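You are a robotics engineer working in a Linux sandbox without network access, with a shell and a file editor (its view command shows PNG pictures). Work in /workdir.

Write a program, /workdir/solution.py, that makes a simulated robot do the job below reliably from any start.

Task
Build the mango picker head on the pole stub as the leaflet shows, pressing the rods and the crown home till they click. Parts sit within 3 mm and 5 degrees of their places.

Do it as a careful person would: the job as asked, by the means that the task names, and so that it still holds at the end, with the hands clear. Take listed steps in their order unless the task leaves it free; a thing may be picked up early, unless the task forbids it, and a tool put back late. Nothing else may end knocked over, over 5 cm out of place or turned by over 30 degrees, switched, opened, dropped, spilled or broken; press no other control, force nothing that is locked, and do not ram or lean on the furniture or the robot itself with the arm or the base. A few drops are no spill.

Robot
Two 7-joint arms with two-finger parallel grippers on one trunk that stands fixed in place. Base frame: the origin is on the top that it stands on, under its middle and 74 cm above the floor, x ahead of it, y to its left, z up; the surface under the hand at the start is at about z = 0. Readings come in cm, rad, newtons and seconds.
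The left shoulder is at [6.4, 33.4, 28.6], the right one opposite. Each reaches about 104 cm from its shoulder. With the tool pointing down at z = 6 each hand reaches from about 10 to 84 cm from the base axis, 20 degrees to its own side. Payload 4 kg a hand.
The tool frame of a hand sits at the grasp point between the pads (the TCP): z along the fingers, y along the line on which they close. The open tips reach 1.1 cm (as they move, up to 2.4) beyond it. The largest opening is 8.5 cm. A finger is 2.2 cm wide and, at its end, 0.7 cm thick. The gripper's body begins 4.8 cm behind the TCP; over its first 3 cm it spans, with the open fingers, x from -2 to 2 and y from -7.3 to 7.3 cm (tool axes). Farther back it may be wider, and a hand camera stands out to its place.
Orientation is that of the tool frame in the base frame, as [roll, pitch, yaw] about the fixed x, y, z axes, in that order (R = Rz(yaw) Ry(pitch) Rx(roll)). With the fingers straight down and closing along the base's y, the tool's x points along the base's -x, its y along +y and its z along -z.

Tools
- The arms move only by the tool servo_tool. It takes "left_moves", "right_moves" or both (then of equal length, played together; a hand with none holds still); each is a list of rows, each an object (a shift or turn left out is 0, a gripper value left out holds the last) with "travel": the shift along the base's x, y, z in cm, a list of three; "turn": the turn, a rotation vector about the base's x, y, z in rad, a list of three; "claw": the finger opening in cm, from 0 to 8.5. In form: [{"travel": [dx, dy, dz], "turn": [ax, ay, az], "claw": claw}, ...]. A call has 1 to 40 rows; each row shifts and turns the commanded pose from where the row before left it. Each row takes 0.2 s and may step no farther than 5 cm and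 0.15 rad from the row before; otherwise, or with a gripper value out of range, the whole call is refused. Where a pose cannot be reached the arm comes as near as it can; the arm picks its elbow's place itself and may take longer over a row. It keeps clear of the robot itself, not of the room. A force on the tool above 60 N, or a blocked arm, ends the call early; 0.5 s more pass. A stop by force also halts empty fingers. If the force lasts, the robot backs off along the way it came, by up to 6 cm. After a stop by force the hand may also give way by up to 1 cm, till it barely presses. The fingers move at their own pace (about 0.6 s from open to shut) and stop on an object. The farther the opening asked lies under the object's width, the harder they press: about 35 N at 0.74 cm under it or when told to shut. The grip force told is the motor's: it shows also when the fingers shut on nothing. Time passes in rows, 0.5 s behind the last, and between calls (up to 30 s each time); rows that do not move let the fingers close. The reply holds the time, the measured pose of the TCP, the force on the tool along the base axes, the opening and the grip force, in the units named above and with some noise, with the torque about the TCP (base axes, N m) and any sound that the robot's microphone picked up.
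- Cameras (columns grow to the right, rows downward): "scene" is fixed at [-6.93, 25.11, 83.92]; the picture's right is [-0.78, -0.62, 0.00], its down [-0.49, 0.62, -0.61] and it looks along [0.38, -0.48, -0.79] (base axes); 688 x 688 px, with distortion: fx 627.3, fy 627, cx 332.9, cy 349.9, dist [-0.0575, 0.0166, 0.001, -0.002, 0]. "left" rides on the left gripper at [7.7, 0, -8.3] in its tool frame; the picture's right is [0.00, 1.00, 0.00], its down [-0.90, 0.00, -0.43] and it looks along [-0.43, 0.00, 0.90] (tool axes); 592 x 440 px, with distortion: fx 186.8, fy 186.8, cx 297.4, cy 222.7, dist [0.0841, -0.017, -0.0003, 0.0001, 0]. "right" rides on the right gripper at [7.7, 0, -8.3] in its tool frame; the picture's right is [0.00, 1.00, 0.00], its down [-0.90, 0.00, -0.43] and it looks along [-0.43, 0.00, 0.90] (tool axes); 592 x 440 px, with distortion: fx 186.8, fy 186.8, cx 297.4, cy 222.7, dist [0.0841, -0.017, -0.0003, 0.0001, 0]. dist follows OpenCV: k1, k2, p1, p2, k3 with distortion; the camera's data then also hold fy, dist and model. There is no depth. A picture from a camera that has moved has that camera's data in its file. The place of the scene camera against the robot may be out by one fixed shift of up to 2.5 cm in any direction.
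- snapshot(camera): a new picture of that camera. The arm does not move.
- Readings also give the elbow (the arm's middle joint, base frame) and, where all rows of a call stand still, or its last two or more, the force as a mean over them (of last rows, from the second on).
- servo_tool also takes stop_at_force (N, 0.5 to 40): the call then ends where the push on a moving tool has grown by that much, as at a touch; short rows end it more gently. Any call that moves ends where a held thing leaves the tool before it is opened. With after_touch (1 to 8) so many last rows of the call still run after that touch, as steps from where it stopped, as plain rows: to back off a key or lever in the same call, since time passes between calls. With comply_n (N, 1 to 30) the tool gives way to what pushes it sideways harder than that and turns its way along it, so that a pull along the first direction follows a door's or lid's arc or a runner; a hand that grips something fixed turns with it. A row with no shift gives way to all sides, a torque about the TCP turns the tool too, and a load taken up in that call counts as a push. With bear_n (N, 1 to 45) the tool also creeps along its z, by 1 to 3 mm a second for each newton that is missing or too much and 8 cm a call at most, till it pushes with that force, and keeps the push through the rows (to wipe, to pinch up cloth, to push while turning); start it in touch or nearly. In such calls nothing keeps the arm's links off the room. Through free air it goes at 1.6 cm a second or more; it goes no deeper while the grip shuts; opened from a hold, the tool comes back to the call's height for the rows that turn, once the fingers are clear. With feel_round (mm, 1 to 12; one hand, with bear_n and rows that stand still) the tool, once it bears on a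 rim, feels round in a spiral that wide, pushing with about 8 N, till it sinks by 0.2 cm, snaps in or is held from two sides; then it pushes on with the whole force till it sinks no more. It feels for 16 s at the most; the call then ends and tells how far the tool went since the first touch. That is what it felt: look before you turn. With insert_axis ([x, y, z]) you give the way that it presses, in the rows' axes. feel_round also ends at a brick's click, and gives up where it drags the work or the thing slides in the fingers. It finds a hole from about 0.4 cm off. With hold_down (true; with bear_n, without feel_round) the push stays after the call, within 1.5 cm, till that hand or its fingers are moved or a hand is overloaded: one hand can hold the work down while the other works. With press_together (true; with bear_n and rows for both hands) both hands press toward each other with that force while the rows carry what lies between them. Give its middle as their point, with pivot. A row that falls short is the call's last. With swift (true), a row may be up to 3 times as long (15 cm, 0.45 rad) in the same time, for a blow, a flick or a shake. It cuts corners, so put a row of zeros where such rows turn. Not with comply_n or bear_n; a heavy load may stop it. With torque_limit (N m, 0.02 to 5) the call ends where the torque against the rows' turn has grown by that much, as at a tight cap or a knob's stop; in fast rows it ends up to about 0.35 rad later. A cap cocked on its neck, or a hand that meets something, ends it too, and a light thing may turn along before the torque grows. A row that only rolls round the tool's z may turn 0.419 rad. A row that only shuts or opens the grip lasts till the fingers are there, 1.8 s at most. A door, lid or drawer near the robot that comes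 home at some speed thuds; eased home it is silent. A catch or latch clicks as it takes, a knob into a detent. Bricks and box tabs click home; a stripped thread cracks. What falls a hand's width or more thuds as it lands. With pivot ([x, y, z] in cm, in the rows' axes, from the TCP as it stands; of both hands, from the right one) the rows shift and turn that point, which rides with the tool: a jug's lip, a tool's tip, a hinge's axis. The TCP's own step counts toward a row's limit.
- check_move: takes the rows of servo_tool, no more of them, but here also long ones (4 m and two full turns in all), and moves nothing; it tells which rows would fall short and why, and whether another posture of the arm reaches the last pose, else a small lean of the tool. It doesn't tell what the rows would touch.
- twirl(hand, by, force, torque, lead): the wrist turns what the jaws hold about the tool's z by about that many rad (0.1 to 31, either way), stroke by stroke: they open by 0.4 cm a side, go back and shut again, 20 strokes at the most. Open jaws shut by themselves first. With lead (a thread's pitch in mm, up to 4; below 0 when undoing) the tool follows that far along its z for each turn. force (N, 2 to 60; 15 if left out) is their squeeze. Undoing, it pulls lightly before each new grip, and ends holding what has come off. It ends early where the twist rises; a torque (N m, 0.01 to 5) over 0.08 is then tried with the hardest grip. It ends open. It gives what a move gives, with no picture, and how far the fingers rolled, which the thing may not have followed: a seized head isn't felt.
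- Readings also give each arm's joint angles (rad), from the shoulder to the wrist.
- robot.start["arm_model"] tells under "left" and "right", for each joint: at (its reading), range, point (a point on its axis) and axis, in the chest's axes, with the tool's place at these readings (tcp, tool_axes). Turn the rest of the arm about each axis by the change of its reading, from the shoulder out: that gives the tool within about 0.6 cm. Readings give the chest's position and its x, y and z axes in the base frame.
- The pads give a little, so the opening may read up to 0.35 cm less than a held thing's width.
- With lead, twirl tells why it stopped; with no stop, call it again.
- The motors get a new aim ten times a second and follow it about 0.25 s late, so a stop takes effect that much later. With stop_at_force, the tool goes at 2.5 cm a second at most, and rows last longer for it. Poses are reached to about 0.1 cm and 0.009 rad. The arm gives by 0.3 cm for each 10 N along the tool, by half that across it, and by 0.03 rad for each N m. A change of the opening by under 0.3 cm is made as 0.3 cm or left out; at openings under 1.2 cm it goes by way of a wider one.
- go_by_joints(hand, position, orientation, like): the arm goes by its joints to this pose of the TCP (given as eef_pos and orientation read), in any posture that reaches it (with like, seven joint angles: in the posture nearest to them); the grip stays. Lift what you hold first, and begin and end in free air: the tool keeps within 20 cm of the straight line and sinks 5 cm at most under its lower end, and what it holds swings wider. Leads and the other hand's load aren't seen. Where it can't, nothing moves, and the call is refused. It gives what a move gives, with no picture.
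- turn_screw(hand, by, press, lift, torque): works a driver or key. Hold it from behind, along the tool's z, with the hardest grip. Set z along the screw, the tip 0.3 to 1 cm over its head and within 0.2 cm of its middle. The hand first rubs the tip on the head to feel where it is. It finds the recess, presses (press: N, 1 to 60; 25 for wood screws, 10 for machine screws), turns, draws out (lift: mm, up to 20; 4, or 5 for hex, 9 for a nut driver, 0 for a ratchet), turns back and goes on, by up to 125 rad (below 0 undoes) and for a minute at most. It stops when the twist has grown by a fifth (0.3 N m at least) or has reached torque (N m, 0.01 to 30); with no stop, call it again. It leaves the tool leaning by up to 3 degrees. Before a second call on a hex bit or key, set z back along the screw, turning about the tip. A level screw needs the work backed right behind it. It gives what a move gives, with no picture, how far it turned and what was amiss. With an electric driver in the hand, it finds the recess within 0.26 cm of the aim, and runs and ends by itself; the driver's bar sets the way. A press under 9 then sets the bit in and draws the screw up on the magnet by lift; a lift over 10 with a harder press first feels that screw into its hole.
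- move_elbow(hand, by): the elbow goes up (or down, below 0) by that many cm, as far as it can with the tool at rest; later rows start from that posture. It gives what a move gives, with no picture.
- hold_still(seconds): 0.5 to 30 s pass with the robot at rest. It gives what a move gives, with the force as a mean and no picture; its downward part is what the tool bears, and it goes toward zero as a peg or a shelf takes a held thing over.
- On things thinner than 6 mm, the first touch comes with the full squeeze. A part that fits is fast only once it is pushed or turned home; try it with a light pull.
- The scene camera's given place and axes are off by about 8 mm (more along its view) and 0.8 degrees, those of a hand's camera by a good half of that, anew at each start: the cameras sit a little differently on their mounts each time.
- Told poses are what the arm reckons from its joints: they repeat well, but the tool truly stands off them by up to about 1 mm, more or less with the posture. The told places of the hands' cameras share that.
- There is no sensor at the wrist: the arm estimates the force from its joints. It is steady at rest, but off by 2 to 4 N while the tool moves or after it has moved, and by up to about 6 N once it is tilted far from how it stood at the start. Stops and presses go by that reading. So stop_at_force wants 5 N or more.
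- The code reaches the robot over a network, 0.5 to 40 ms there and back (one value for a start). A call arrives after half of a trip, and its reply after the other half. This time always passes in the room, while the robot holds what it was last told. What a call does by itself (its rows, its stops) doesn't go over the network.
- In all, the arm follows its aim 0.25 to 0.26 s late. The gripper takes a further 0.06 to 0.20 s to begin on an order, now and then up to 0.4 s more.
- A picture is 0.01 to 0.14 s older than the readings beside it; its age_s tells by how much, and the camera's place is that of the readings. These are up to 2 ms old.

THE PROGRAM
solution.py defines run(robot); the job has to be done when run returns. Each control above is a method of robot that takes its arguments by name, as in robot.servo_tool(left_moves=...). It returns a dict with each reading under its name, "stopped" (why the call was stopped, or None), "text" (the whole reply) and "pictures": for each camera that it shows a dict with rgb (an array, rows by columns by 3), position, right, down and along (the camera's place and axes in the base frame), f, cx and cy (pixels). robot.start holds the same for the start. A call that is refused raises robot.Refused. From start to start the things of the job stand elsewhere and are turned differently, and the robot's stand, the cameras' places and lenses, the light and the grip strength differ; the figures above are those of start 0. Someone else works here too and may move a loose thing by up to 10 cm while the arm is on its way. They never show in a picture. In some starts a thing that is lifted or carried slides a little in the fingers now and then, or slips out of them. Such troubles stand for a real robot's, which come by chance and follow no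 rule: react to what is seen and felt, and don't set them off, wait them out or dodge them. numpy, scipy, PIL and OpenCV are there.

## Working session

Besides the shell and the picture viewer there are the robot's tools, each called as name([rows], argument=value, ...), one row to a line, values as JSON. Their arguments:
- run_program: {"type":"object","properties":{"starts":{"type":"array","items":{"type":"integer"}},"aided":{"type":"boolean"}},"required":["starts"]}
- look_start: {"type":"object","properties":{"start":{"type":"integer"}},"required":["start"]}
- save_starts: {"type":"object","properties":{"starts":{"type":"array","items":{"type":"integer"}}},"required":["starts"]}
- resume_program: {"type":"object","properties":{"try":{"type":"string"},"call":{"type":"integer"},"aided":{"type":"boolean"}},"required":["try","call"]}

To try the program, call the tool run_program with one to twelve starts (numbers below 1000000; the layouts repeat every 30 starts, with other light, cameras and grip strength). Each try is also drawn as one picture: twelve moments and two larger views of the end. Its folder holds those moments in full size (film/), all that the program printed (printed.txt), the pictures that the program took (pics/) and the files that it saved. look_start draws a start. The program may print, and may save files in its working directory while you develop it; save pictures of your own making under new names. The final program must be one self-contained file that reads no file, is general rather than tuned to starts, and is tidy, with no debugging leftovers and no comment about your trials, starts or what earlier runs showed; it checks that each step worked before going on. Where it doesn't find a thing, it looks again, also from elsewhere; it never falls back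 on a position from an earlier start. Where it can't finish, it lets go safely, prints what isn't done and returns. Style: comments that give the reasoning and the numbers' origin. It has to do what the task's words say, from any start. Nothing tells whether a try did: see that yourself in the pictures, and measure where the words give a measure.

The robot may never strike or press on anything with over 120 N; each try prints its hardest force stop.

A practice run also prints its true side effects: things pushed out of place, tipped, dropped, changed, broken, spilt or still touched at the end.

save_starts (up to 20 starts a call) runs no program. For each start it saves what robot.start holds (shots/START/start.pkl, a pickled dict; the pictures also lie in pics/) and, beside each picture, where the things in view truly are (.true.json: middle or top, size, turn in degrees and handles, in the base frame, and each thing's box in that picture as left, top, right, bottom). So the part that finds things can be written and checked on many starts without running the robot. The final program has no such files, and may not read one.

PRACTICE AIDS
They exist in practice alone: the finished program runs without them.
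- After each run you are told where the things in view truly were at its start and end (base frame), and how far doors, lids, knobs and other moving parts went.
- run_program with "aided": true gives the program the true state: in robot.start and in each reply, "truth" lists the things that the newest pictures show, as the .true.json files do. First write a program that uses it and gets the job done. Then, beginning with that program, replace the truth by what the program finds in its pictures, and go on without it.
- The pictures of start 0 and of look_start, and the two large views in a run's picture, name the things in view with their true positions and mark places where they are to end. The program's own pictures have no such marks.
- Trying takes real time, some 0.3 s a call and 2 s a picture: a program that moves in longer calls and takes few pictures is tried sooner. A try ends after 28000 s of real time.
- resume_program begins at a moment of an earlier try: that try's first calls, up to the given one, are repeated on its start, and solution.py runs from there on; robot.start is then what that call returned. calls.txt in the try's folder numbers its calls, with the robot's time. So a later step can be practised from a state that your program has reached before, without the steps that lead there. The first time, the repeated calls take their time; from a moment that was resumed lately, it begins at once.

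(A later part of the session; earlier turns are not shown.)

```bash
cd /workdir/dev; ls; cat mk.sh; cat p1_shapes.py
```

```text
a.png
b.png
base.py
col.py
crop.py
e1.py
e2.py
e3.py
e4.py
e5.py
e6.py
fitdims.py
geo.py
lib.py
m_scene0.png
m_scene1.png
m_scene2.png
mast.py
mk.sh
mo.py
mont.py
p1_shapes.py
p2_v1.py
p2_vision.py
p3_motion.py
p3_v1.py
p4_task.py
p4_v1.py
p9_log.py
quals.py
slides.py
t_cal.py
t_cush.py
t_fall.py
t_find.py
t_plan.py
t_rod.py
tri.py
truth.py
x_drop.py
#!/bin/bash
# mk.sh [final | extra.py]
cd /workdir/dev
if [ "$1" = final ]; then cat p1_shapes.py p2_vision.py p3_motion.py p4_task.py > ../solution.py
else cat p1_shapes.py p2_vision.py p3_motion.py p4_task.py p9_log.py $1 > ../solution.py; fi
python3 -c "exec(open('/workdir/solution.py').read())" && wc -l ../solution.py
"""Builds the mango picker head on the pole stub, in the leaflet's order:
hub on the hex spigot, cushion on the hub's peg, three neighbouring rods, the
other three, crown on the rods. Rods and crown are pressed till they click.

Every part is found by colour, measured by fitting its known outline to the
hand camera's pictures, and measured again in the fingers before it is set in.
Lengths are in cm, angles in rad and forces in N, in the base frame.
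"""
import itertools

import cv2
import numpy as np
from scipy.spatial.transform import Rotation

X, Y, Z = np.eye(3)
PI = np.pi


# ---------------------------------------------------------------- geometry

def rot(vector):
    return Rotation.from_rotvec(vector).as_matrix()


def rotvec(matrix):
    return Rotation.from_matrix(matrix).as_rotvec()


def norm(v):
    return np.linalg.norm(v, axis=-1)


def unit(v):
    return v / np.maximum(norm(v), 1e-12)[..., None]


def wrap(angle, period=2 * PI):
    return (angle + period / 2) % period - period / 2


def heading(angle):
    return np.array([np.cos(angle), np.sin(angle), 0.0])


def swing(a, b):
    """The shortest rotation that takes direction a to direction b."""
    axis = np.cross(a, b)
    return rot(unit(axis) * np.arctan2(norm(axis), a @ b))


def ring(radius, count, z=0.0, first=0.0):
    return np.array([radius * heading(first + 2 * PI * k / count) + z * Z for k in range(count)])


def corners(x, y, z=0.0):
    return np.array([(x, y, z), (-x, y, z), (-x, -y, z), (x, -y, z)], float)


def grid(xs, ys, zs):
    return np.array(list(itertools.product(xs, ys, zs)), float)


def border(x, y, z=0.0, count=4):
    """Points along the four sides of a rectangle."""
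    c = corners(x, y, z)
    return np.vstack([np.linspace(a, b, count, endpoint=False) for a, b in zip(c, np.roll(c, -1, 0))])


class Pose:
    """A rigid placement: point in parent = R @ point + p."""

    def __init__(self, p=(0, 0, 0), R=None):
        self.p = np.array(p, float)
        self.R = np.eye(3) if R is None else R

    def __matmul__(self, other):
        return Pose(self(other.p), self.R @ other.R)

    def __call__(self, points):
        return np.asarray(points, float) @ self.R.T + self.p

    def inv(self):
        return Pose(-self.p @ self.R, self.R.T)

    def shifted(self, by):
        return Pose(self.p + by, self.R)

    def turned(self, by, about):
        return Pose(rot(by) @ (self.p - about) + about, rot(by) @ self.R)

    @property
    def axis(self):
        return self.R[:, 2]

    @property
    def lean(self):
        """Angle between the own z and straight up."""
        return np.arccos(np.clip(self.R[2, 2], -1, 1))

    @property
    def yaw(self):
        level = swing(self.axis, Z) @ self.R
        return np.arctan2(level[1, 0], level[0, 0])


def upright(p, yaw=0.0):
    return Pose(p, rot(Z * yaw))


class Shape:
    """A part as convex solids (for hiding and clearance) and edge samples (for fitting)."""

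    def __init__(self):
        self.points = np.zeros((0, 3))
        self.tangents = np.zeros((0, 3))
        self.flanks = np.zeros((0, 7))  # cylinder stations: centre, axis, radius
        self.solids = np.zeros((0, 14, 4))  # 14 planes each: normal . x <= offset

    def _edge(self, points, tangents):
        self.points = np.vstack([self.points, points])
        self.tangents = np.vstack([self.tangents, tangents])

    def solid(self, normals, offsets):
        planes = np.c_[normals, offsets]
        self.solids = np.concatenate([self.solids, planes[None, np.arange(14) % len(planes)]])

    def line(self, a, b, count):
        a, b = np.array(a, float), np.array(b, float)
        self._edge(a + (np.arange(count)[:, None] + 0.5) / count * (b - a), np.tile(unit(b - a), (count, 1)))

    def circle(self, centre, radius, count, axis=Z):
        out = ring(1, count, first=PI / count) @ swing(Z, axis).T
        self._edge(np.array(centre) + radius * out, np.cross(axis, out))

    def cylinder(self, a, b, radius, stations=0, rims=(0, 0)):
        a, b = np.array(a, float), np.array(b, float)
        axis = unit(b - a)
        for k in range(stations):
            self.flanks = np.vstack([self.flanks, np.r_[a + (k + 0.5) / stations * (b - a), axis, radius]])
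        for centre, count in zip((a, b), rims):
            if count:
                self.circle(centre, radius, count, axis)
        out = ring(1, 12) @ swing(Z, axis).T  # an inscribed 12-gon never hides its own rims
        self.solid(np.r_[out, [axis, -axis]], np.r_[out @ a + radius * np.cos(PI / 12), axis @ b, -axis @ a])

    def prism(self, outline, z0, z1, foot=0, top=0, upright_edges=0):
        """outline runs anticlockwise; the counts are samples on each edge."""
        normals, offsets = [Z, -Z], [z1, -z0]
        for a, b in zip(outline, np.roll(outline, -1, 0)):
            normals.append(unit(np.cross(b - a, Z)))
            offsets.append(normals[-1] @ a)
            for start, end, count in ((a + z0 * Z, b + z0 * Z, foot), (a + z1 * Z, b + z1 * Z, top),
                                      (a + z0 * Z, a + z1 * Z, upright_edges)):
                if count:
                    self.line(start, end, count)
        self.solid(normals, offsets)

    def add(self, other, offset):
        """Takes in another shape, shifted by offset."""
        self._edge(other.points + offset, other.tangents)
        self.flanks = np.vstack([self.flanks, other.flanks + np.r_[offset, np.zeros(4)]])
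        solids = other.solids.copy()
        solids[..., 3] += solids[..., :3] @ offset
        self.solids = np.concatenate([self.solids, solids])

    def outline(self, eye):
        """Edge samples and their directions; cylinder flanks depend on the eye's place."""
        centre, axis, radius = self.flanks[:, :3], self.flanks[:, 3:6], self.flanks[:, 6:]
        to_eye = eye - centre
        to_eye -= axis * (to_eye * axis).sum(1, keepdims=True)
        k = np.minimum(radius / np.maximum(norm(to_eye), 1e-6)[:, None], 1)
        across = np.cross(axis, unit(to_eye)) * np.sqrt(1 - k * k) * radius
        centre = centre + unit(to_eye) * k * radius
        return (np.vstack([self.points, centre + across, centre - across]),
                np.vstack([self.tangents, axis, axis]))

    def hides(self, points, eye):
        """Which lines of sight from the eye to the points pass through a solid."""
        normals, offsets = self.solids[..., :3], self.solids[..., 3] - 0.03
        near = (points @ normals.reshape(-1, 3).T).reshape(len(points), *offsets.shape) - offsets
        far = normals @ eye - offsets
        cross = near / np.where(near == far, 1e-9, near - far)
        enter = np.where(near > 0, np.where(far > 0, 2, cross), 0).max(2)
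        leave = np.where((far > 0) & (near <= 0), cross, 1).min(2)
        return (enter < leave).any(1)

    def distance(self, points):
        """Distance to the solids, a little too small near their corners."""
        planes = self.solids.reshape(-1, 4)
        return (points @ planes[:, :3].T - planes[:, 3]).reshape(len(points), -1, 14).max(2).min(1)


# ------------------------------------------------------------------- parts
# Sizes were measured by fitting these outlines to close pictures from many
# sides. Each part's origin is the middle of its foot.

PITCH_RADIUS = 4.8  # circle of the six sockets, on hub and crown alike
SIXTH = PI / 3
POLE_TOP = 5.0  # the hub's sleeve comes to rest here
SPIGOT_TOP = 7.7
DISC_TOP = 4.0  # on the hub; cushion and rods come to rest here
SOCKET_TOP = 5.4
PEG_TOP = 6.0
PEG_WIDTH = 1.8
CUSHION_WIDTH = 5.8
CUSHION_HEIGHT = 3.1
ROD_WIDTH = 0.8
ROD_LENGTH = 11.0
CROWN_DEPTH = 1.2  # how far the rods reach into the crown
BLOCK_TOP = 3.4
BLOCK_HOLES = grid((-5, 0, 5), (-2.75, 2.75), (0.8,))  # where the rods' feet stand


class Part(Shape):
    """A shape with what the search needs to know of it.

    probes: (colour, points, weight); a positive weight wants that colour at
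    the points, a negative one wants it absent. period: the turn about its z
    after which it looks the same, 0 if it is round.
    """

    def __init__(self, name, period, radius, height):
        super().__init__()
        self.name, self.period, self.radius, self.height = name, period, radius, height
        self.probes = []

    @property
    def balls(self):
        """The part as rows of x, y, z and radius, to keep it clear of others while it is carried."""
        return np.r_[np.c_[self.points, np.zeros(len(self.points))][::4], self.flanks[:, [0, 1, 2, 6]]]


def make_stub():
    part = Part("pole stub", PI, 1.6, SPIGOT_TOP)
    part.prism(corners(5, 4), 0, 0.56, foot=10, top=10)
    for screw in corners(3.8, 2.8, 0.7):
        part.circle(screw, 0.4, 10)
    part.cylinder((0, 0, 0.56), (0, 0, POLE_TOP), 1.6, 6, (20, 20))
    # The spigot's flats face along the plate's long side, as the hub's sockets do.
    part.prism(ring(0.95, 6, first=PI / 6), POLE_TOP, 7.45, top=3, upright_edges=4)
    part.prism(ring(0.78, 6, first=PI / 6), 7.45, SPIGOT_TOP, top=3)
    part.probes = [("grey", border(4.2, 3.2, 0.5), 1.3), ("grey", border(6.2, 5.2), -1),
                   ("grey", grid((0,), (0,), (1, 2, 3, 4)), -0.5)]
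    return part


def make_hub():
    part = Part("hub", SIXTH, 5.8, PEG_TOP)
    part.cylinder((0, 0, 0), (0, 0, 3.4), 1.6, 4, (20, 0))
    part.cylinder((0, 0, 3.4), (0, 0, 3.8), 5.8)
    part.circle((0, 0, 3.95), 5.82, 72)
    for socket in ring(PITCH_RADIUS, 6):
        part.cylinder(socket + DISC_TOP * Z, socket + SOCKET_TOP * Z, 0.89, 3, (12, 16))
        part.circle(socket + 5.38 * Z, 0.42, 12)
    part.cylinder((0, 0, DISC_TOP), (0, 0, 5.82), PEG_WIDTH / 2, 3, (12, 16))
    part.probes = [("red", np.r_[ring(5.2, 12, 4), ring(2.5, 6, 4)], 1), ("red", ring(7, 16, 4), -1),
                   ("grey", ring(7.5, 16, 4), -0.5)]
    return part


def make_cushion(width=CUSHION_WIDTH):
    """The foam cushion; in a grip it is squashed to that width along its y."""
    part = Part("cushion", 0, CUSHION_WIDTH / 2, CUSHION_HEIGHT)
    part.cylinder((0, 0, 0), (0, 0, 2.76), part.radius, 5 if width == CUSHION_WIDTH else 0, (40, 48))
    part.cylinder((0, 0, 2.76), (0, 0, CUSHION_HEIGHT), 2.6)
    part.points[:, 1] *= width / CUSHION_WIDTH
    part.solids[..., 1] /= width / CUSHION_WIDTH
    part.probes = [("dark", np.r_[ring(2.3, 10, 3), ring(1, 4, 3), ring(2.3, 6, 1)], 1),
                   ("grey", ring(4.6, 16, 2), -1)]
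    return part


def make_crown():
    part = Part("crown", SIXTH, 5.75, 6.9)
    for radius, z in itertools.product((4.48, 5.11), (0.3, 1.8)):
        part.circle((0, 0, z), radius, 54)
    for a, b in zip(ring(1, 18), ring(1, 18, first=PI / 9)):
        part.prism(np.array([5.11 * a, 5.11 * b, 4.55 * b, 4.55 * a]), 0.3, 1.8)
    inside = [ring(PITCH_RADIUS, 18, 1)]
    for out in ring(1, 6):
        part.cylinder(PITCH_RADIUS * out, PITCH_RADIUS * out + 1.8 * Z, 0.93, 2, (12, 14))
        # Each finger rises straight and then bends inward in two pieces.
        knots = [r * out + z * Z for r, z in ((4.8, 1.8), (4.8, 4.13), (4.23, 5.79), (3.31, 6.63))]
        for k in range(3):
            part.cylinder(knots[k], knots[k + 1], 0.36, 3, (0, 10 if k == 2 else 0))
        inside.append(knots[1:3])
    part.probes = [("yellow", np.vstack(inside), 1.2), ("yellow", np.r_[ring(1.5, 6, 1), ring(7.5, 12, 1)], -0.7),
                   ("red", ring(3, 6, 1), -0.5), ("grey", np.r_[ring(1.5, 6, 1), ring(7, 12, 1)], -0.5)]
    return part


def make_rod():
    part = Part("rod", 0, ROD_WIDTH / 2, ROD_LENGTH)
    part.cylinder((0, 0, 0.08), (0, 0, ROD_LENGTH - 0.08), part.radius, 24, (12, 12))
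    part.probes = [("steel", grid((0,), (0,), np.arange(0.25, ROD_LENGTH, 0.5)), 1)]
    return part


def make_block():
    part = Part("rod block", PI, 7.8, BLOCK_TOP)
    part.prism(corners(7.8, 5.2), 0, BLOCK_TOP, foot=8, top=20, upright_edges=3)
    for hole in BLOCK_HOLES:
        part.circle((*hole[:2], BLOCK_TOP), 0.48, 8)
    top = np.r_[border(7.0, 4.4, BLOCK_TOP, 6), grid((-2.5, 2.5), (-2, 0, 2), (BLOCK_TOP,))]
    part.probes = [("pale", top, 1.2), ("pale", border(8.8, 6.2, BLOCK_TOP, 6), -1)]
    return part


def make_leaflet():
    """A card 42 wide that leans back by 30 degrees, on a foot 19.3 deep."""
    part = Part("leaflet", 2 * PI, 21, 26.5)
    up, out = np.array([0, 0.5, 0.866]), np.array([0, -0.866, 0.5])

    def face(x, s):
        return x * X - 9.65 * Y + s * up

    rim = [face(-21, 0), face(21, 0), face(21, 30.6), face(-21, 30.6)]
    for a, b in zip(rim, np.roll(rim, -1, 0)):
        part.line(a, b, 24)
    part.solid([out, X, -X, Y, Z, -Z], [out @ rim[0], 21, 21, 9.65, 26.5, 0])
    rows = (1.2, 8, 15, 22)
    paper = [face(x, 1.2) for x in range(-16, 17, 4)] + [face(x, s) for x in (-19.8, -10, 0, 10, 19.8) for s in rows]
    beside = [face(x, 0) - 1.5 * Y for x in range(-20, 21, 4)] + [face(x, s) for x in (-23, 23) for s in rows[:2]]
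    part.probes = [("paper", np.array(paper), 1), ("paper", np.array(beside), -1)]
    return part


STUB, HUB, CUSHION, CROWN = make_stub(), make_hub(), make_cushion(), make_crown()
ROD, BLOCK, LEAFLET = make_rod(), make_block(), make_leaflet()


class Thing:
    """A part at a pose."""

    def __init__(self, part, pose):
        self.part, self.pose = part, pose

    @property
    def middle(self):
        return self.pose(Z * self.part.height / 2)

    def hides(self, points, eye):
        back = self.pose.inv()
        return self.part.hides(back(points), back(eye))

    def distance(self, points):
        return self.part.distance(self.pose.inv()(points))


def tip_reach(opening):
    """How far the finger tips reach beyond the TCP: 2.4 shut, 1.1 open, on the links' arc."""
    return np.interp(opening, (0, 2, 4, 6, 8.5), (2.4, 2.35, 2.2, 1.85, 1.1))


def gripper_shape(opening):
    """Pads, finger links and body in the tool frame, a little large, to mask them in pictures."""
    shape, tip, half = Shape(), tip_reach(opening), opening / 2
    boxes = ((1.2, half - 0.08, half + 0.85, tip - 4, tip + 0.1), (0.9, half, half + 1.5, tip - 4, tip - 0.4),
             (1.5, half, half + 3.3, tip - 6.5, tip - 3.6), (2.1, 0, max(4, half + 3.3), -9, tip - 5.8))
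    for (x, y0, y1, z0, z1), side in itertools.product(boxes, (1, -1)):
        shape.prism(corners(x, (y1 - y0) / 2) + side * (y0 + y1) / 2 * Y, z0, z1)
    return shape
```

```bash
cd /workdir/dev; cat p2_vision.py
```

```text
# ------------------------------------------------------------------ vision

def sample(image, uv):
    """The image at sub-pixel places; uv is rows x columns x 2."""
    uv = uv.astype(np.float32)
    return cv2.remap(image, uv[..., 0], uv[..., 1], cv2.INTER_LINEAR, borderMode=cv2.BORDER_REPLICATE)


def ramp(values, low, high):
    return np.clip((values - low) / (high - low), 0, 1)


class Camera:
    """What is learnt about one hand camera while working."""

    def __init__(self):
        self.mount = np.zeros(6)  # true minus told pose: shift and turn in the camera's axes
        self.wood = None  # the table's colour, which stands in for a white balance


class View:
    """One picture, with the gripper as it stood then."""

    def __init__(self, picture, camera, tool, opening):
        self.camera, self.tool = camera, tool
        axes = np.c_[picture["right"], picture["down"], picture["along"]]
        self.told = Pose(picture["position"], Rotation.from_matrix(axes).as_matrix())
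        self.focal = np.array([picture["f"], picture.get("fy", picture["f"])])
        self.centre = np.array([picture["cx"], picture["cy"]])
        self.dist = np.array(picture.get("dist", np.zeros(5)))
        self.gripper = Thing(gripper_shape(opening), tool)
        rgb = picture["rgb"].astype(np.float32)
        self.size = np.array(rgb.shape[1::-1])
        # Roots even out the grain between dark and bright; colour counts for more than shading.
        r, g, b = np.sqrt(cv2.GaussianBlur(rgb, (0, 0), 0.6) + 10).transpose(2, 0, 1)
        self.features = np.dstack([(r + g + b) / 3, 2 * (r - g), 1.5 * (b - g)])
        r, g, b = np.log(cv2.GaussianBlur(rgb, (0, 0), 0.8) + 8).transpose(2, 0, 1)
        self.tones = np.dstack([g, r + b - 2 * g, b - r])  # brightness, red against yellow, coolness
        self.blue = b
        self._colours = None

    def pose(self, mount=None):
        mount = self.camera.mount if mount is None else mount
        return self.told @ Pose(mount[:3], rot(mount[3:]))

    def project(self, points, mount=None):
        local = self.pose(mount).inv()(points)
        x, y = np.clip(local[:, :2] / np.maximum(local[:, 2:], 1e-3), -50, 50).T
        k1, k2, p1, p2, k3 = self.dist
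        r2 = np.minimum(x * x + y * y, 4)  # the lens polynomial folds back outside the picture
        gain = 1 + r2 * (k1 + r2 * (k2 + r2 * k3))
        return np.c_[x * gain + 2 * p1 * x * y + p2 * (r2 + 2 * x * x),
                     y * gain + 2 * p2 * x * y + p1 * (r2 + 2 * y * y)] * self.focal + self.centre

    def shows(self, uv):
        return ((uv > 3) & (uv < self.size - 4)).all(1)

    @property
    def colours(self):
        """Maps from 0 to 1 of the parts' colours, and "clear" where the gripper is not in the way.

        The limits lie between the tones measured on the parts and on the
        table, in logarithms relative to the table.
        """
        if self._colours is None:
            upper = self.tones[:250].reshape(-1, 3)[::7]  # the rows that the gripper leaves free
            if self.camera.wood is None:
                self.camera.wood = np.median(upper[upper[:, 2] < np.percentile(upper[:, 2], 60)], axis=0)
            woody = norm(upper[:, 1:] - self.camera.wood[1:]) < 0.15
            exposure = np.median(upper[woody, 0]) if woody.sum() > 500 else self.camera.wood[0]
            light, redness, cool = (self.tones - np.r_[exposure, self.camera.wood[1:]]).transpose(2, 0, 1)
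            grey = ramp(cool, 0.15, 0.32) * (1 - ramp(np.abs(redness), 0.2, 0.3))
            pale = ramp(light / 3 - redness, 0.04, 0.14) * (1 - ramp(-redness, 0.2, 0.3)) * (1 - grey)
            # A rod is a bright line under 13 pixels wide; wood grain stands out by less than 0.2 in blue.
            thin = cv2.morphologyEx(self.blue, cv2.MORPH_TOPHAT, np.ones((13, 13), np.uint8))
            columns, rows = np.meshgrid(np.arange(0, self.size[0], 4), np.arange(0, self.size[1], 4))
            rays = np.c_[(np.c_[columns.ravel(), rows.ravel()] - self.centre) / self.focal, np.ones(rows.size)]
            blocked = self.gripper.hides(self.pose()(20 * rays), self.pose().p).reshape(rows.shape)
            blocked = cv2.dilate(blocked.astype(np.uint8), np.ones((5, 5), np.uint8))
            self._colours = {
                "red": ramp(redness, 0.15, 0.3), "yellow": ramp(-redness, 0.2, 0.4), "grey": grey, "pale": pale,
                "dark": grey * ramp(-light, 0, 0.2), "paper": grey * ramp(light, -0.1, 0.1),
                "steel": grey * ramp(thin, 0.2, 0.45),
                "clear": 1 - cv2.resize(blocked, tuple(self.size), interpolation=cv2.INTER_NEAREST)}
            self._colours = {name: image.astype(np.float32) for name, image in self._colours.items()}
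        return self._colours


def colour_at(views, colour, points, least=1):
    """The mean of a colour at the points over the views that show them; less where fewer than least do."""
    total, seen = 0, 0
    for view in views:
        uv = view.project(points)
        u, v = np.clip(uv + 0.5, 0, view.size - 1).astype(int).T
        weight = view.shows(uv) * view.colours["clear"][v, u]
        total, seen = total + weight * view.colours[colour][v, u], seen + weight
    return total / np.maximum(seen, least)


def colour_search(part, views, centre, span):
    """The best three poses, with their scores, of a part that stands on the table within span of centre.

    The pictures are mapped onto level planes at the probes' heights, so that
    moving the part is a mere shift of those maps. What no picture shows adds nothing.
    """
    cell, pad = 0.5, int(2 * (part.radius + 8))
    size = 2 * int(span / cell) + 1
    steps = (np.arange(size + 2 * pad) - size // 2 - pad) * cell
    xs, ys = np.meshgrid(centre[0] + steps, centre[1] + steps, indexing="ij")
    planes = {}

    def plane(colour, z):
        if (colour, z) not in planes:
            points = np.c_[xs.ravel(), ys.ravel(), np.full(xs.size, z)]
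            planes[colour, z] = colour_at(views, colour, points).reshape(xs.shape)
        return planes[colour, z]

    yaws = np.arange(0, part.period - 1e-6, min(0.2, 1.2 / part.radius)) if part.period else [0.0]
    scores = np.zeros((len(yaws), size, size), np.float32)
    for score, yaw in zip(scores, yaws):
        for colour, points, weight in part.probes:
            for x, y, z in upright((0, 0, 0), yaw)(points):
                i, j = pad + round(x / cell), pad + round(y / cell)
                score += weight / len(points) * plane(colour, round(2 * z) / 2)[i:i + size, j:j + size]
    best, found = scores.max(0), []
    for _ in range(3):
        i, j = np.unravel_index(best.argmax(), best.shape)
        place = np.array([xs[pad + i, 0], ys[0, pad + j], 0])
        found.append((float(best[i, j]), upright(place, yaws[scores[:, i, j].argmax()])))
        best[max(i - 8, 0):i + 9, max(j - 8, 0):j + 9] = -9
    return found


class Match:
    """The picture's edges that lie within window pixels of a thing's outline."""

    def __init__(self, view, thing, window, others=(), visible=None):
        self.view, self.part = view, thing.part
        eye = view.pose().p
        local, tangents = thing.part.outline(thing.pose.inv()(eye))
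        points = thing.pose(local)
        uv = view.project(points)
        if visible is None:
            visible = view.shows(uv)
            for blocker in (view.gripper, thing, *others):
                if visible.any():
                    visible[visible] = ~blocker.hides(points[visible], eye)
        self.visible, self.local, uv = visible, local[visible], uv[visible]
        along = unit(view.project(points[visible] + 0.01 * tangents[visible] @ thing.pose.R.T) - uv)
        self.normals = np.c_[-along[:, 1], along[:, 0]]
        self.uv, self.weights, self.quality = uv, np.zeros(len(uv)), 0.0
        if len(uv) < 8:
            return
        offsets = np.arange(-window - 1.5, window + 1.6, 0.5)
        across = uv[:, None] + offsets[None, :, None] * self.normals[:, None]
        profile = sum(sample(view.features, across + k * along[:, None]) for k in (-1, 0, 1)) / 3
        step, offsets = norm(profile[:, 4:] - profile[:, :-4]), offsets[3:-3]
        before, here, after = step[:, :-2], step[:, 1:-1], step[:, 2:]
        merit = ((here > before) & (here >= after)) * here * np.exp(-(offsets / window) ** 2)
        pick = np.arange(len(uv)), merit.argmax(1)
        a, b, c = before[pick], here[pick], after[pick]
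        offset = offsets[pick[1]] + np.clip(0.25 * (a - c) / np.minimum(a - 2 * b + c, -1e-6), -0.5, 0.5)
        self.uv = uv + offset[:, None] * self.normals
        self.weights = (merit[pick] > 0) * ramp(b, 0.35, 1.85)  # grain alone stays under 0.35
        self.quality = float(np.mean(np.minimum(2.5 * self.weights, 1) * np.exp(-offset ** 2)))

    def misfit(self, pose, mount=None):
        return ((self.view.project(pose(self.local), mount) - self.uv) * self.normals).sum(1)


def robust_solve(residuals, weights, x, scale):
    """One reweighted Gauss-Newton step; x counts in standard deviations of its prior."""
    r = residuals(x)
    jacobian = np.array([(residuals(x + 1e-3 * e) - r) / 1e-3 for e in np.eye(len(x))]).T
    step = np.zeros(len(x))
    for _ in range(4):
        w = weights / (1 + ((r + jacobian @ step) / scale) ** 2)
        step = -np.linalg.solve(jacobian.T @ (jacobian * w[:, None]) + np.eye(len(x)), jacobian.T @ (w * r) + x)
    return x + step


ON_TABLE = (2, 2, 0, 0, 0, 0.3)  # spreads of shift and turn for a part that stands on a known level
WIDE, CLOSE = (8, 6, 4, 3, 2, 1.5), (3, 2, 1.5)  # search windows in pixels, step by step


def fit(thing, views, spread, windows, others=(), axes=None, pivot=None):
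    """The pose at which the thing's outline lies on the edges, and the share of the outline found.

    spread says how far it may be off, along and about the axes through pivot.
    """
    axes = np.eye(3) if axes is None else axes
    pivot = thing.middle if pivot is None else pivot
    free = np.diag(np.array(spread, float))[:, np.array(spread) > 0]

    def pose(x):
        twist = free @ x
        return thing.pose.turned(axes @ twist[3:], pivot).shifted(axes @ twist[:3])

    x, visible = np.zeros(free.shape[1]), [None] * len(views)
    for k, window in enumerate((*windows, 1.5)):
        if k == len(windows) - 2:
            visible = [None] * len(views)
        moved = Thing(thing.part, pose(x))
        matches = [Match(view, moved, window, others, seen) for view, seen in zip(views, visible)]
        visible = [match.visible for match in matches]
        weights = np.concatenate([match.weights for match in matches])
        if k == len(windows) or len(weights) < 8:
            break
        x = robust_solve(lambda x: np.concatenate([match.misfit(pose(x)) for match in matches]),
                         weights, x, 0.3 * window)
    return moved.pose, sum(match.quality * len(match.weights) for match in matches) / max(len(weights), 1)


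def find(part, views, centre, span, others=(), spread=ON_TABLE):
    """The pose of a part that stands on the table within span of centre, or None.

    A true match has a colour score over 0.55 and 30 % of its outline on edges
    even from afar; wood grain and the leaflet's drawings fall short in one of the two.
    """
    best, best_merit = None, 0
    for score, start in colour_search(part, views, centre, span):
        if score < 0.4 or any(other.distance(start(Z * part.height / 2)[None])[0] < 0 for other in others):
            continue
        # Colour tells nothing of the hub's turn, so the outline is tried every 15 degrees.
        for turn in np.arange(4 if part is HUB else 1) * SIXTH / 4:
            pose, quality = fit(Thing(part, start @ upright((0, 0, 0), turn)), views, spread, WIDE, others)
            if quality > 0.2 and score + 2 * quality > max(best_merit, 1.1):
                best, best_merit = pose, score + 2 * quality
    return best


def colour_guesses(part, views, centre, span, others):
    """Poses of a part in any attitude that its colour suggests, the likeliest first.

    Random points that have the colour from several sides seed random poses,
    the best of which then climb to the best agreement with the probes.
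    """
    rng = np.random.default_rng(0)
    colour, marks, _ = part.probes[0]
    points = rng.uniform((-span, -span, 0), (span, span, 1), (10 ** 6, 3)) + centre * (1, 1, 0)
    points[:, 2] = 28 * points[:, 2] ** 2  # up to the top of the head, and densest on the table
    strength = colour_at(views, colour, points, 2)
    seeds = points[np.argsort(-strength)[:min(np.sum(strength > 0.4), 20000)]]
    for other in others:
        seeds = seeds[other.distance(seeds) > 0.15] if len(seeds) else seeds
    if not len(seeds):
        return []

    def score(R, middles):
        total = 0
        for colour, probes, weight in part.probes:
            points = (probes - Z * part.height / 2) @ R.transpose(0, 2, 1) + middles[:, None]
            values = colour_at(views, colour, points.reshape(-1, 3), 2).reshape(len(R), -1)
            total = total + weight * (values * (points[..., 2] > -0.3)).mean(1)
        return total

    R = Rotation.random(20000, 0).as_matrix()
    R[R[:, 2, 2] < 0, :, 1:] *= -1  # upside down, a part cannot be taken; a rod is the same either way
    middles = rng.choice(seeds, len(R)) - (R @ (rng.choice(marks, len(R)) - Z * part.height / 2)[..., None])[..., 0]
    best = np.argsort(-score(R, middles))[:60]
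    R, middles = R[best], middles[best]
    for step in np.geomspace(1, 0.1, 12):
        noise = rng.normal(0, step, (60, 30, 6)) * (np.arange(30) > 0)[:, None]  # the first of each 30 stays put
        R = rot(0.2 * noise[..., 3:].reshape(-1, 3)) @ np.repeat(R, 30, 0)
        middles = (middles[:, None] + noise[..., :3]).reshape(-1, 3)
        scores = score(R, middles).reshape(60, 30)
        best = 30 * np.arange(60) + scores.argmax(1)
        R, middles = R[best], middles[best]
    guesses = [Pose(middles[k] - R[k, :, 2] * part.height / 2, R[k]) for k in np.argsort(-scores.max(1))
               if scores[k].max() > 0.35]
    if part is ROD:  # of a standing rod only the top is bright
        tops = seeds[seeds[:, 2] > ROD_LENGTH - 0.5]
        return distinct(guesses, part, 6) + distinct([Pose(top - Z * ROD_LENGTH) for top in tops[:300]], part, 6)
    return distinct(guesses, part, 10)


def distinct(poses, part, count):
    """The first count of the poses that differ in place or lean."""
    kept = []
    for pose in poses:
        middle = Z * part.height / 2
        if all(norm(pose(middle) - old(middle)) > 1 or abs(pose.axis @ old.axis) < 0.98 for old in kept):
            kept.append(pose)
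    return kept[:count]


def find_fallen(part, views, centre, span, others):
    """The pose of a part that may lie anyhow, also on other things, or None."""
    best, best_quality = None, 0.3
    for guess in colour_guesses(part, views, centre, span, others):
        for turn in np.arange(4 if part is HUB else 1) * SIXTH / 4:
            start = guess @ upright((0, 0, 0), turn)
            spread = (1, 1, 1, 0.2, 0.2, 0.2 * bool(part.period))
            pose, quality = fit(Thing(part, start), views, spread, WIDE, others, axes=start.R)
            # A mere coincidence of edges does not hold from every side.
            matches = [Match(view, Thing(part, pose), 1.5, others) for view in views]
            shares = [match.quality for match in matches if match.visible.mean() > 0.2]
            inside = any(np.median(other.distance(pose(part.probes[0][1]))) < 0.15 for other in others)
            print("   ", pose(Z * part.height / 2), round(np.degrees(pose.lean)), round(quality, 2), np.round(shares, 2), inside) if VERBOSE else 0
            if len(shares) >= 2 and not inside and (quality + min(shares)) / 2 > best_quality:
                best, best_quality = pose, (quality + min(shares)) / 2
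    return best


def calibrate(camera, matches, stub, others):
    """Solves for the camera's mount from the stub's edges as seen from several sides.

    Returns the stub's pose and the share of its outline found in the worst view.
    """
    first = upright(stub.p * (1, 1, 0), stub.yaw)
    spread = np.array([0.5, 0.5, 0.8, 0.01, 0.01, 0.01, 2, 2, 0.1, 0.1])  # of the mount as told, then of the stub

    def unpack(x):
        x = x * spread
        return x[:6], first.turned(Z * x[9], first.p).shifted(x[6:9])

    def residuals(x):
        mount, pose = unpack(x)
        return np.concatenate([match.misfit(pose, mount) for match in matches])

    x = np.zeros(10)
    for scale in (20, 3, 1, 0.6, 0.45, 0.45):
        x = robust_solve(residuals, np.concatenate([match.weights for match in matches]), x, scale)
        camera.mount, stub = unpack(x)
        if scale <= 1:
            matches = [Match(match.view, Thing(STUB, stub), 1.5, others) for match in matches]
    return stub, min(match.quality for match in matches)
```

```bash
cd /workdir/dev; cat p3_motion.py
```

```text
# ------------------------------------------------------------------ motion

class Trouble(Exception):
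    """Something went other than planned; the step has to be looked at anew."""


def down(yaw, pitch=0.0):
    """Fingers down, camera toward -x at yaw 0; pitch swings the fingers away from the camera."""
    return rot(Z * yaw) @ rot(-Y * pitch) @ np.diag([-1.0, 1.0, -1.0])


def hand_yaw(tool):
    return Pose(R=tool.R @ down(0)).yaw


def balls(a, b, radius):
    """A capsule as a chain of balls: rows of x, y, z and radius."""
    a, b = np.array(a, float), np.array(b, float)
    centres = np.linspace(a, b, int(norm(b - a) / radius) + 2)
    return np.c_[centres, np.full(len(centres), radius)]


def placed(pose, chain):
    return np.c_[pose(chain[:, :3]), chain[:, 3]]


def gap(a, b):
    return (norm(a[:, None, :3] - b[:, :3]) - a[:, None, 3] - b[:, 3]).min()


def hand_balls(opening):
    """The hand in the tool frame: the pads to size, all behind them up to 1 cm too large."""
    tip, half = tip_reach(opening), opening / 2
    finger = np.vstack([balls((-0.7, half + 0.4, tip - z), (0.7, half + 0.4, tip - z), 0.45) for z in (0.45, 1.3)]
                       + [balls((0, half + 0.5, tip - 2.2), (0, half + 0.8, tip - 3.6), 1.2),
                          balls((0, half + 1.6, tip - 5.4), (0, max(half, 2.5) + 1, -8.5), 2)])
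    return np.vstack([finger, finger * (1, -1, 1, 1), balls((0, 0, -10), (0, 0, -HAND), 5.2),
                      balls((-4.7, 0, -9.5), (7.5, 0, -9.5), 3.2), balls((6, -2.5, -16), (6, 2.5, -16), 3.5)])


UPPER_ARM, FOREARM, HAND = 42.1, 31.45, 30.95  # from the arm model
# The camera mast between the arms, as the hand cameras show it: foot, plate and pole.
MAST = np.vstack([balls((0, 0, 0), (0, 0, 5), 5.4), balls((-9, 0, 9.5), (6, 0, 9.5), 3.4),
                  balls((0, 0, 11), (-17, 0, 70), 3)])


class Arm:
    """One arm: its last readings, its postures and its plain moves."""

    def __init__(self, robot, side):
        self.robot, self.side = robot, side
        self.sign = 1 if side == "left" else -1
        self.shoulder = np.array([6, 33 * self.sign, 28.55])
        self.column = balls(self.shoulder * (1, 1, 0), self.shoulder, 6)
        self.camera = Camera()
        self.clicks = 0
        self.read(robot.start)
        self.aim = self.pose  # the commanded pose, from which the next rows count

    def read(self, reply):
        orientation = Rotation.from_euler("xyz", reply[f"{self.side}_orientation"])
        self.pose = Pose(reply[f"{self.side}_eef_pos"], orientation.as_matrix())
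        self.force = np.array(reply[f"{self.side}_contact_force"])
        self.opening = reply[f"{self.side}_grip_width"]
        heard = str(reply.get("heard"))
        self.clicks += heard.count("snap") + heard.count("click")
        return reply.get("stopped")

    @property
    def yaw(self):
        return hand_yaw(self.pose)

    def posture(self, tool):
        """Joint angles with the elbow straight above the line from shoulder to wrist."""
        reach = tool.p - HAND * tool.axis - self.shoulder
        span, azimuth = norm(reach), np.arctan2(reach[1], reach[0])
        cosines = ((UPPER_ARM ** 2 + span ** 2 - FOREARM ** 2) / (2 * UPPER_ARM * span),
                   (span ** 2 - UPPER_ARM ** 2 - FOREARM ** 2) / (2 * UPPER_ARM * FOREARM))
        opened, elbow = np.arccos(np.clip(cosines, -1, 1))
        lift = np.arccos(reach[2] / span) - opened
        M = rot(-Y * (lift + elbow)) @ rot(-Z * azimuth) @ tool.R @ rot(Z * PI)
        return np.array([-self.sign * azimuth, lift, 0, elbow, self.sign * np.arctan2(M[1, 2], M[0, 2]),
                         np.arccos(np.clip(M[2, 2], -1, 1)), self.sign * np.arctan2(M[2, 1], -M[2, 0])])

    def strain(self, tool):
        """0 for an easy posture, 1 where a joint is a little short of its limit."""
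        elbow, swivel, wrist, roll = np.abs(self.posture(tool)[3:])
        return max(0, (0.9 - elbow) / 0.7, (elbow - 2.2) / 0.3, (swivel - 1) / 1.5, (wrist - 1.7) / 0.3,
                   (roll - 1.8) / 1.05)

    def links(self, tool):
        azimuth, lift = self.posture(tool)[:2] * (-self.sign, 1)
        elbow = self.shoulder + UPPER_ARM * (np.sin(lift) * heading(azimuth) + np.cos(lift) * Z)
        return np.r_[balls(self.shoulder, elbow, 6), balls(elbow, tool.p - HAND * tool.axis, 5.5)]

    def arc(self, goal):
        """Poses from here to the goal round the shoulder, the wrist rolling the way that its range allows."""
        def polar(tool):
            x, y, _ = tool.p - self.shoulder
            azimuth, yaw = np.arctan2(y, x), hand_yaw(tool)
            return np.r_[np.hypot(x, y), azimuth, tool.p[2], azimuth + (yaw - azimuth) % (2 * PI),
                         rotvec(down(yaw).T @ tool.R)]

        a, b = polar(self.pose), polar(goal)
        count = max(norm(goal.p[:2] - self.pose.p[:2]) / 2.5, abs(b[3] - a[3]) / 0.13, norm(b[4:] - a[4:]) / 0.13)
        return [Pose(self.shoulder * (1, 1, 0) + s[0] * heading(s[1]) + s[2] * Z, down(s[3]) @ rot(s[4:]))
                for s in np.linspace(a, b, int(count) + 2)]

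    def play(self, rows, **options):
        """Plays the rows and returns why they were stopped, if they were."""
        for k in range(0, len(rows), 40):
            stopped = self.read(self.robot.servo_tool(**{f"{self.side}_moves": rows[k:k + 40]}, **options))
            if stopped:
                self.aim = self.pose
                return stopped
        return None

    def move(self, path, step, **options):
        rows = []
        for pose in path:
            shift, turn = pose.p - self.aim.p, rotvec(pose.R @ self.aim.R.T)
            count = int(max(norm(shift) / step, norm(turn) / 0.145) + 0.999) or 1
            rows += [{"travel": (shift / count).tolist(), "turn": (turn / count).tolist()}] * count
            self.aim = pose
        return self.play(rows, **options)

    def follow(self, *path, step=1.5):
        """Moves through free air along the poses, and ends within the joints' steps of about 1 mm."""
        for _ in range(3):
            stopped = self.move(path, step)
            if stopped:
                raise Trouble(stopped)
            miss = path[-1].inv() @ self.pose
            if norm(miss.p) < 0.16 and norm(rotvec(miss.R)) < 0.012:
                return
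            self.aim, path = self.pose, path[-1:]
        if norm(miss.p) > 1:
            raise Trouble(f"the {self.side} arm fell short of its goal")

    def rise(self, by):
        self.follow(Pose(np.r_[self.aim.p[:2], self.pose.p[2] + by], self.aim.R))

    def lower(self, by, force, step):
        """Goes straight down, step by step, and tells whether a touch of that force ended it."""
        stopped = self.move([self.aim.shifted(-Z * by)], step, stop_at_force=force)
        if stopped and "as much as was asked" not in stopped:
            raise Trouble(stopped)
        return bool(stopped)

    def claw(self, opening):
        self.play([{"claw": float(np.clip(opening, 0, 8.5))}])

    def jump(self, tool):
        """Goes by the joints, which also brings the arm into the posture that the planning assumes."""
        stopped = self.read(self.robot.go_by_joints(
            hand=self.side, position=tool.p.tolist(), orientation=Rotation.from_matrix(tool.R).as_euler("xyz").tolist(),
            like=self.posture(tool).tolist()))
        self.aim = self.pose
        if stopped:
            raise Trouble(stopped)

    def look(self):
        return View(self.robot.snapshot(camera=self.side)["pictures"][self.side], self.camera, self.pose, self.opening)
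```

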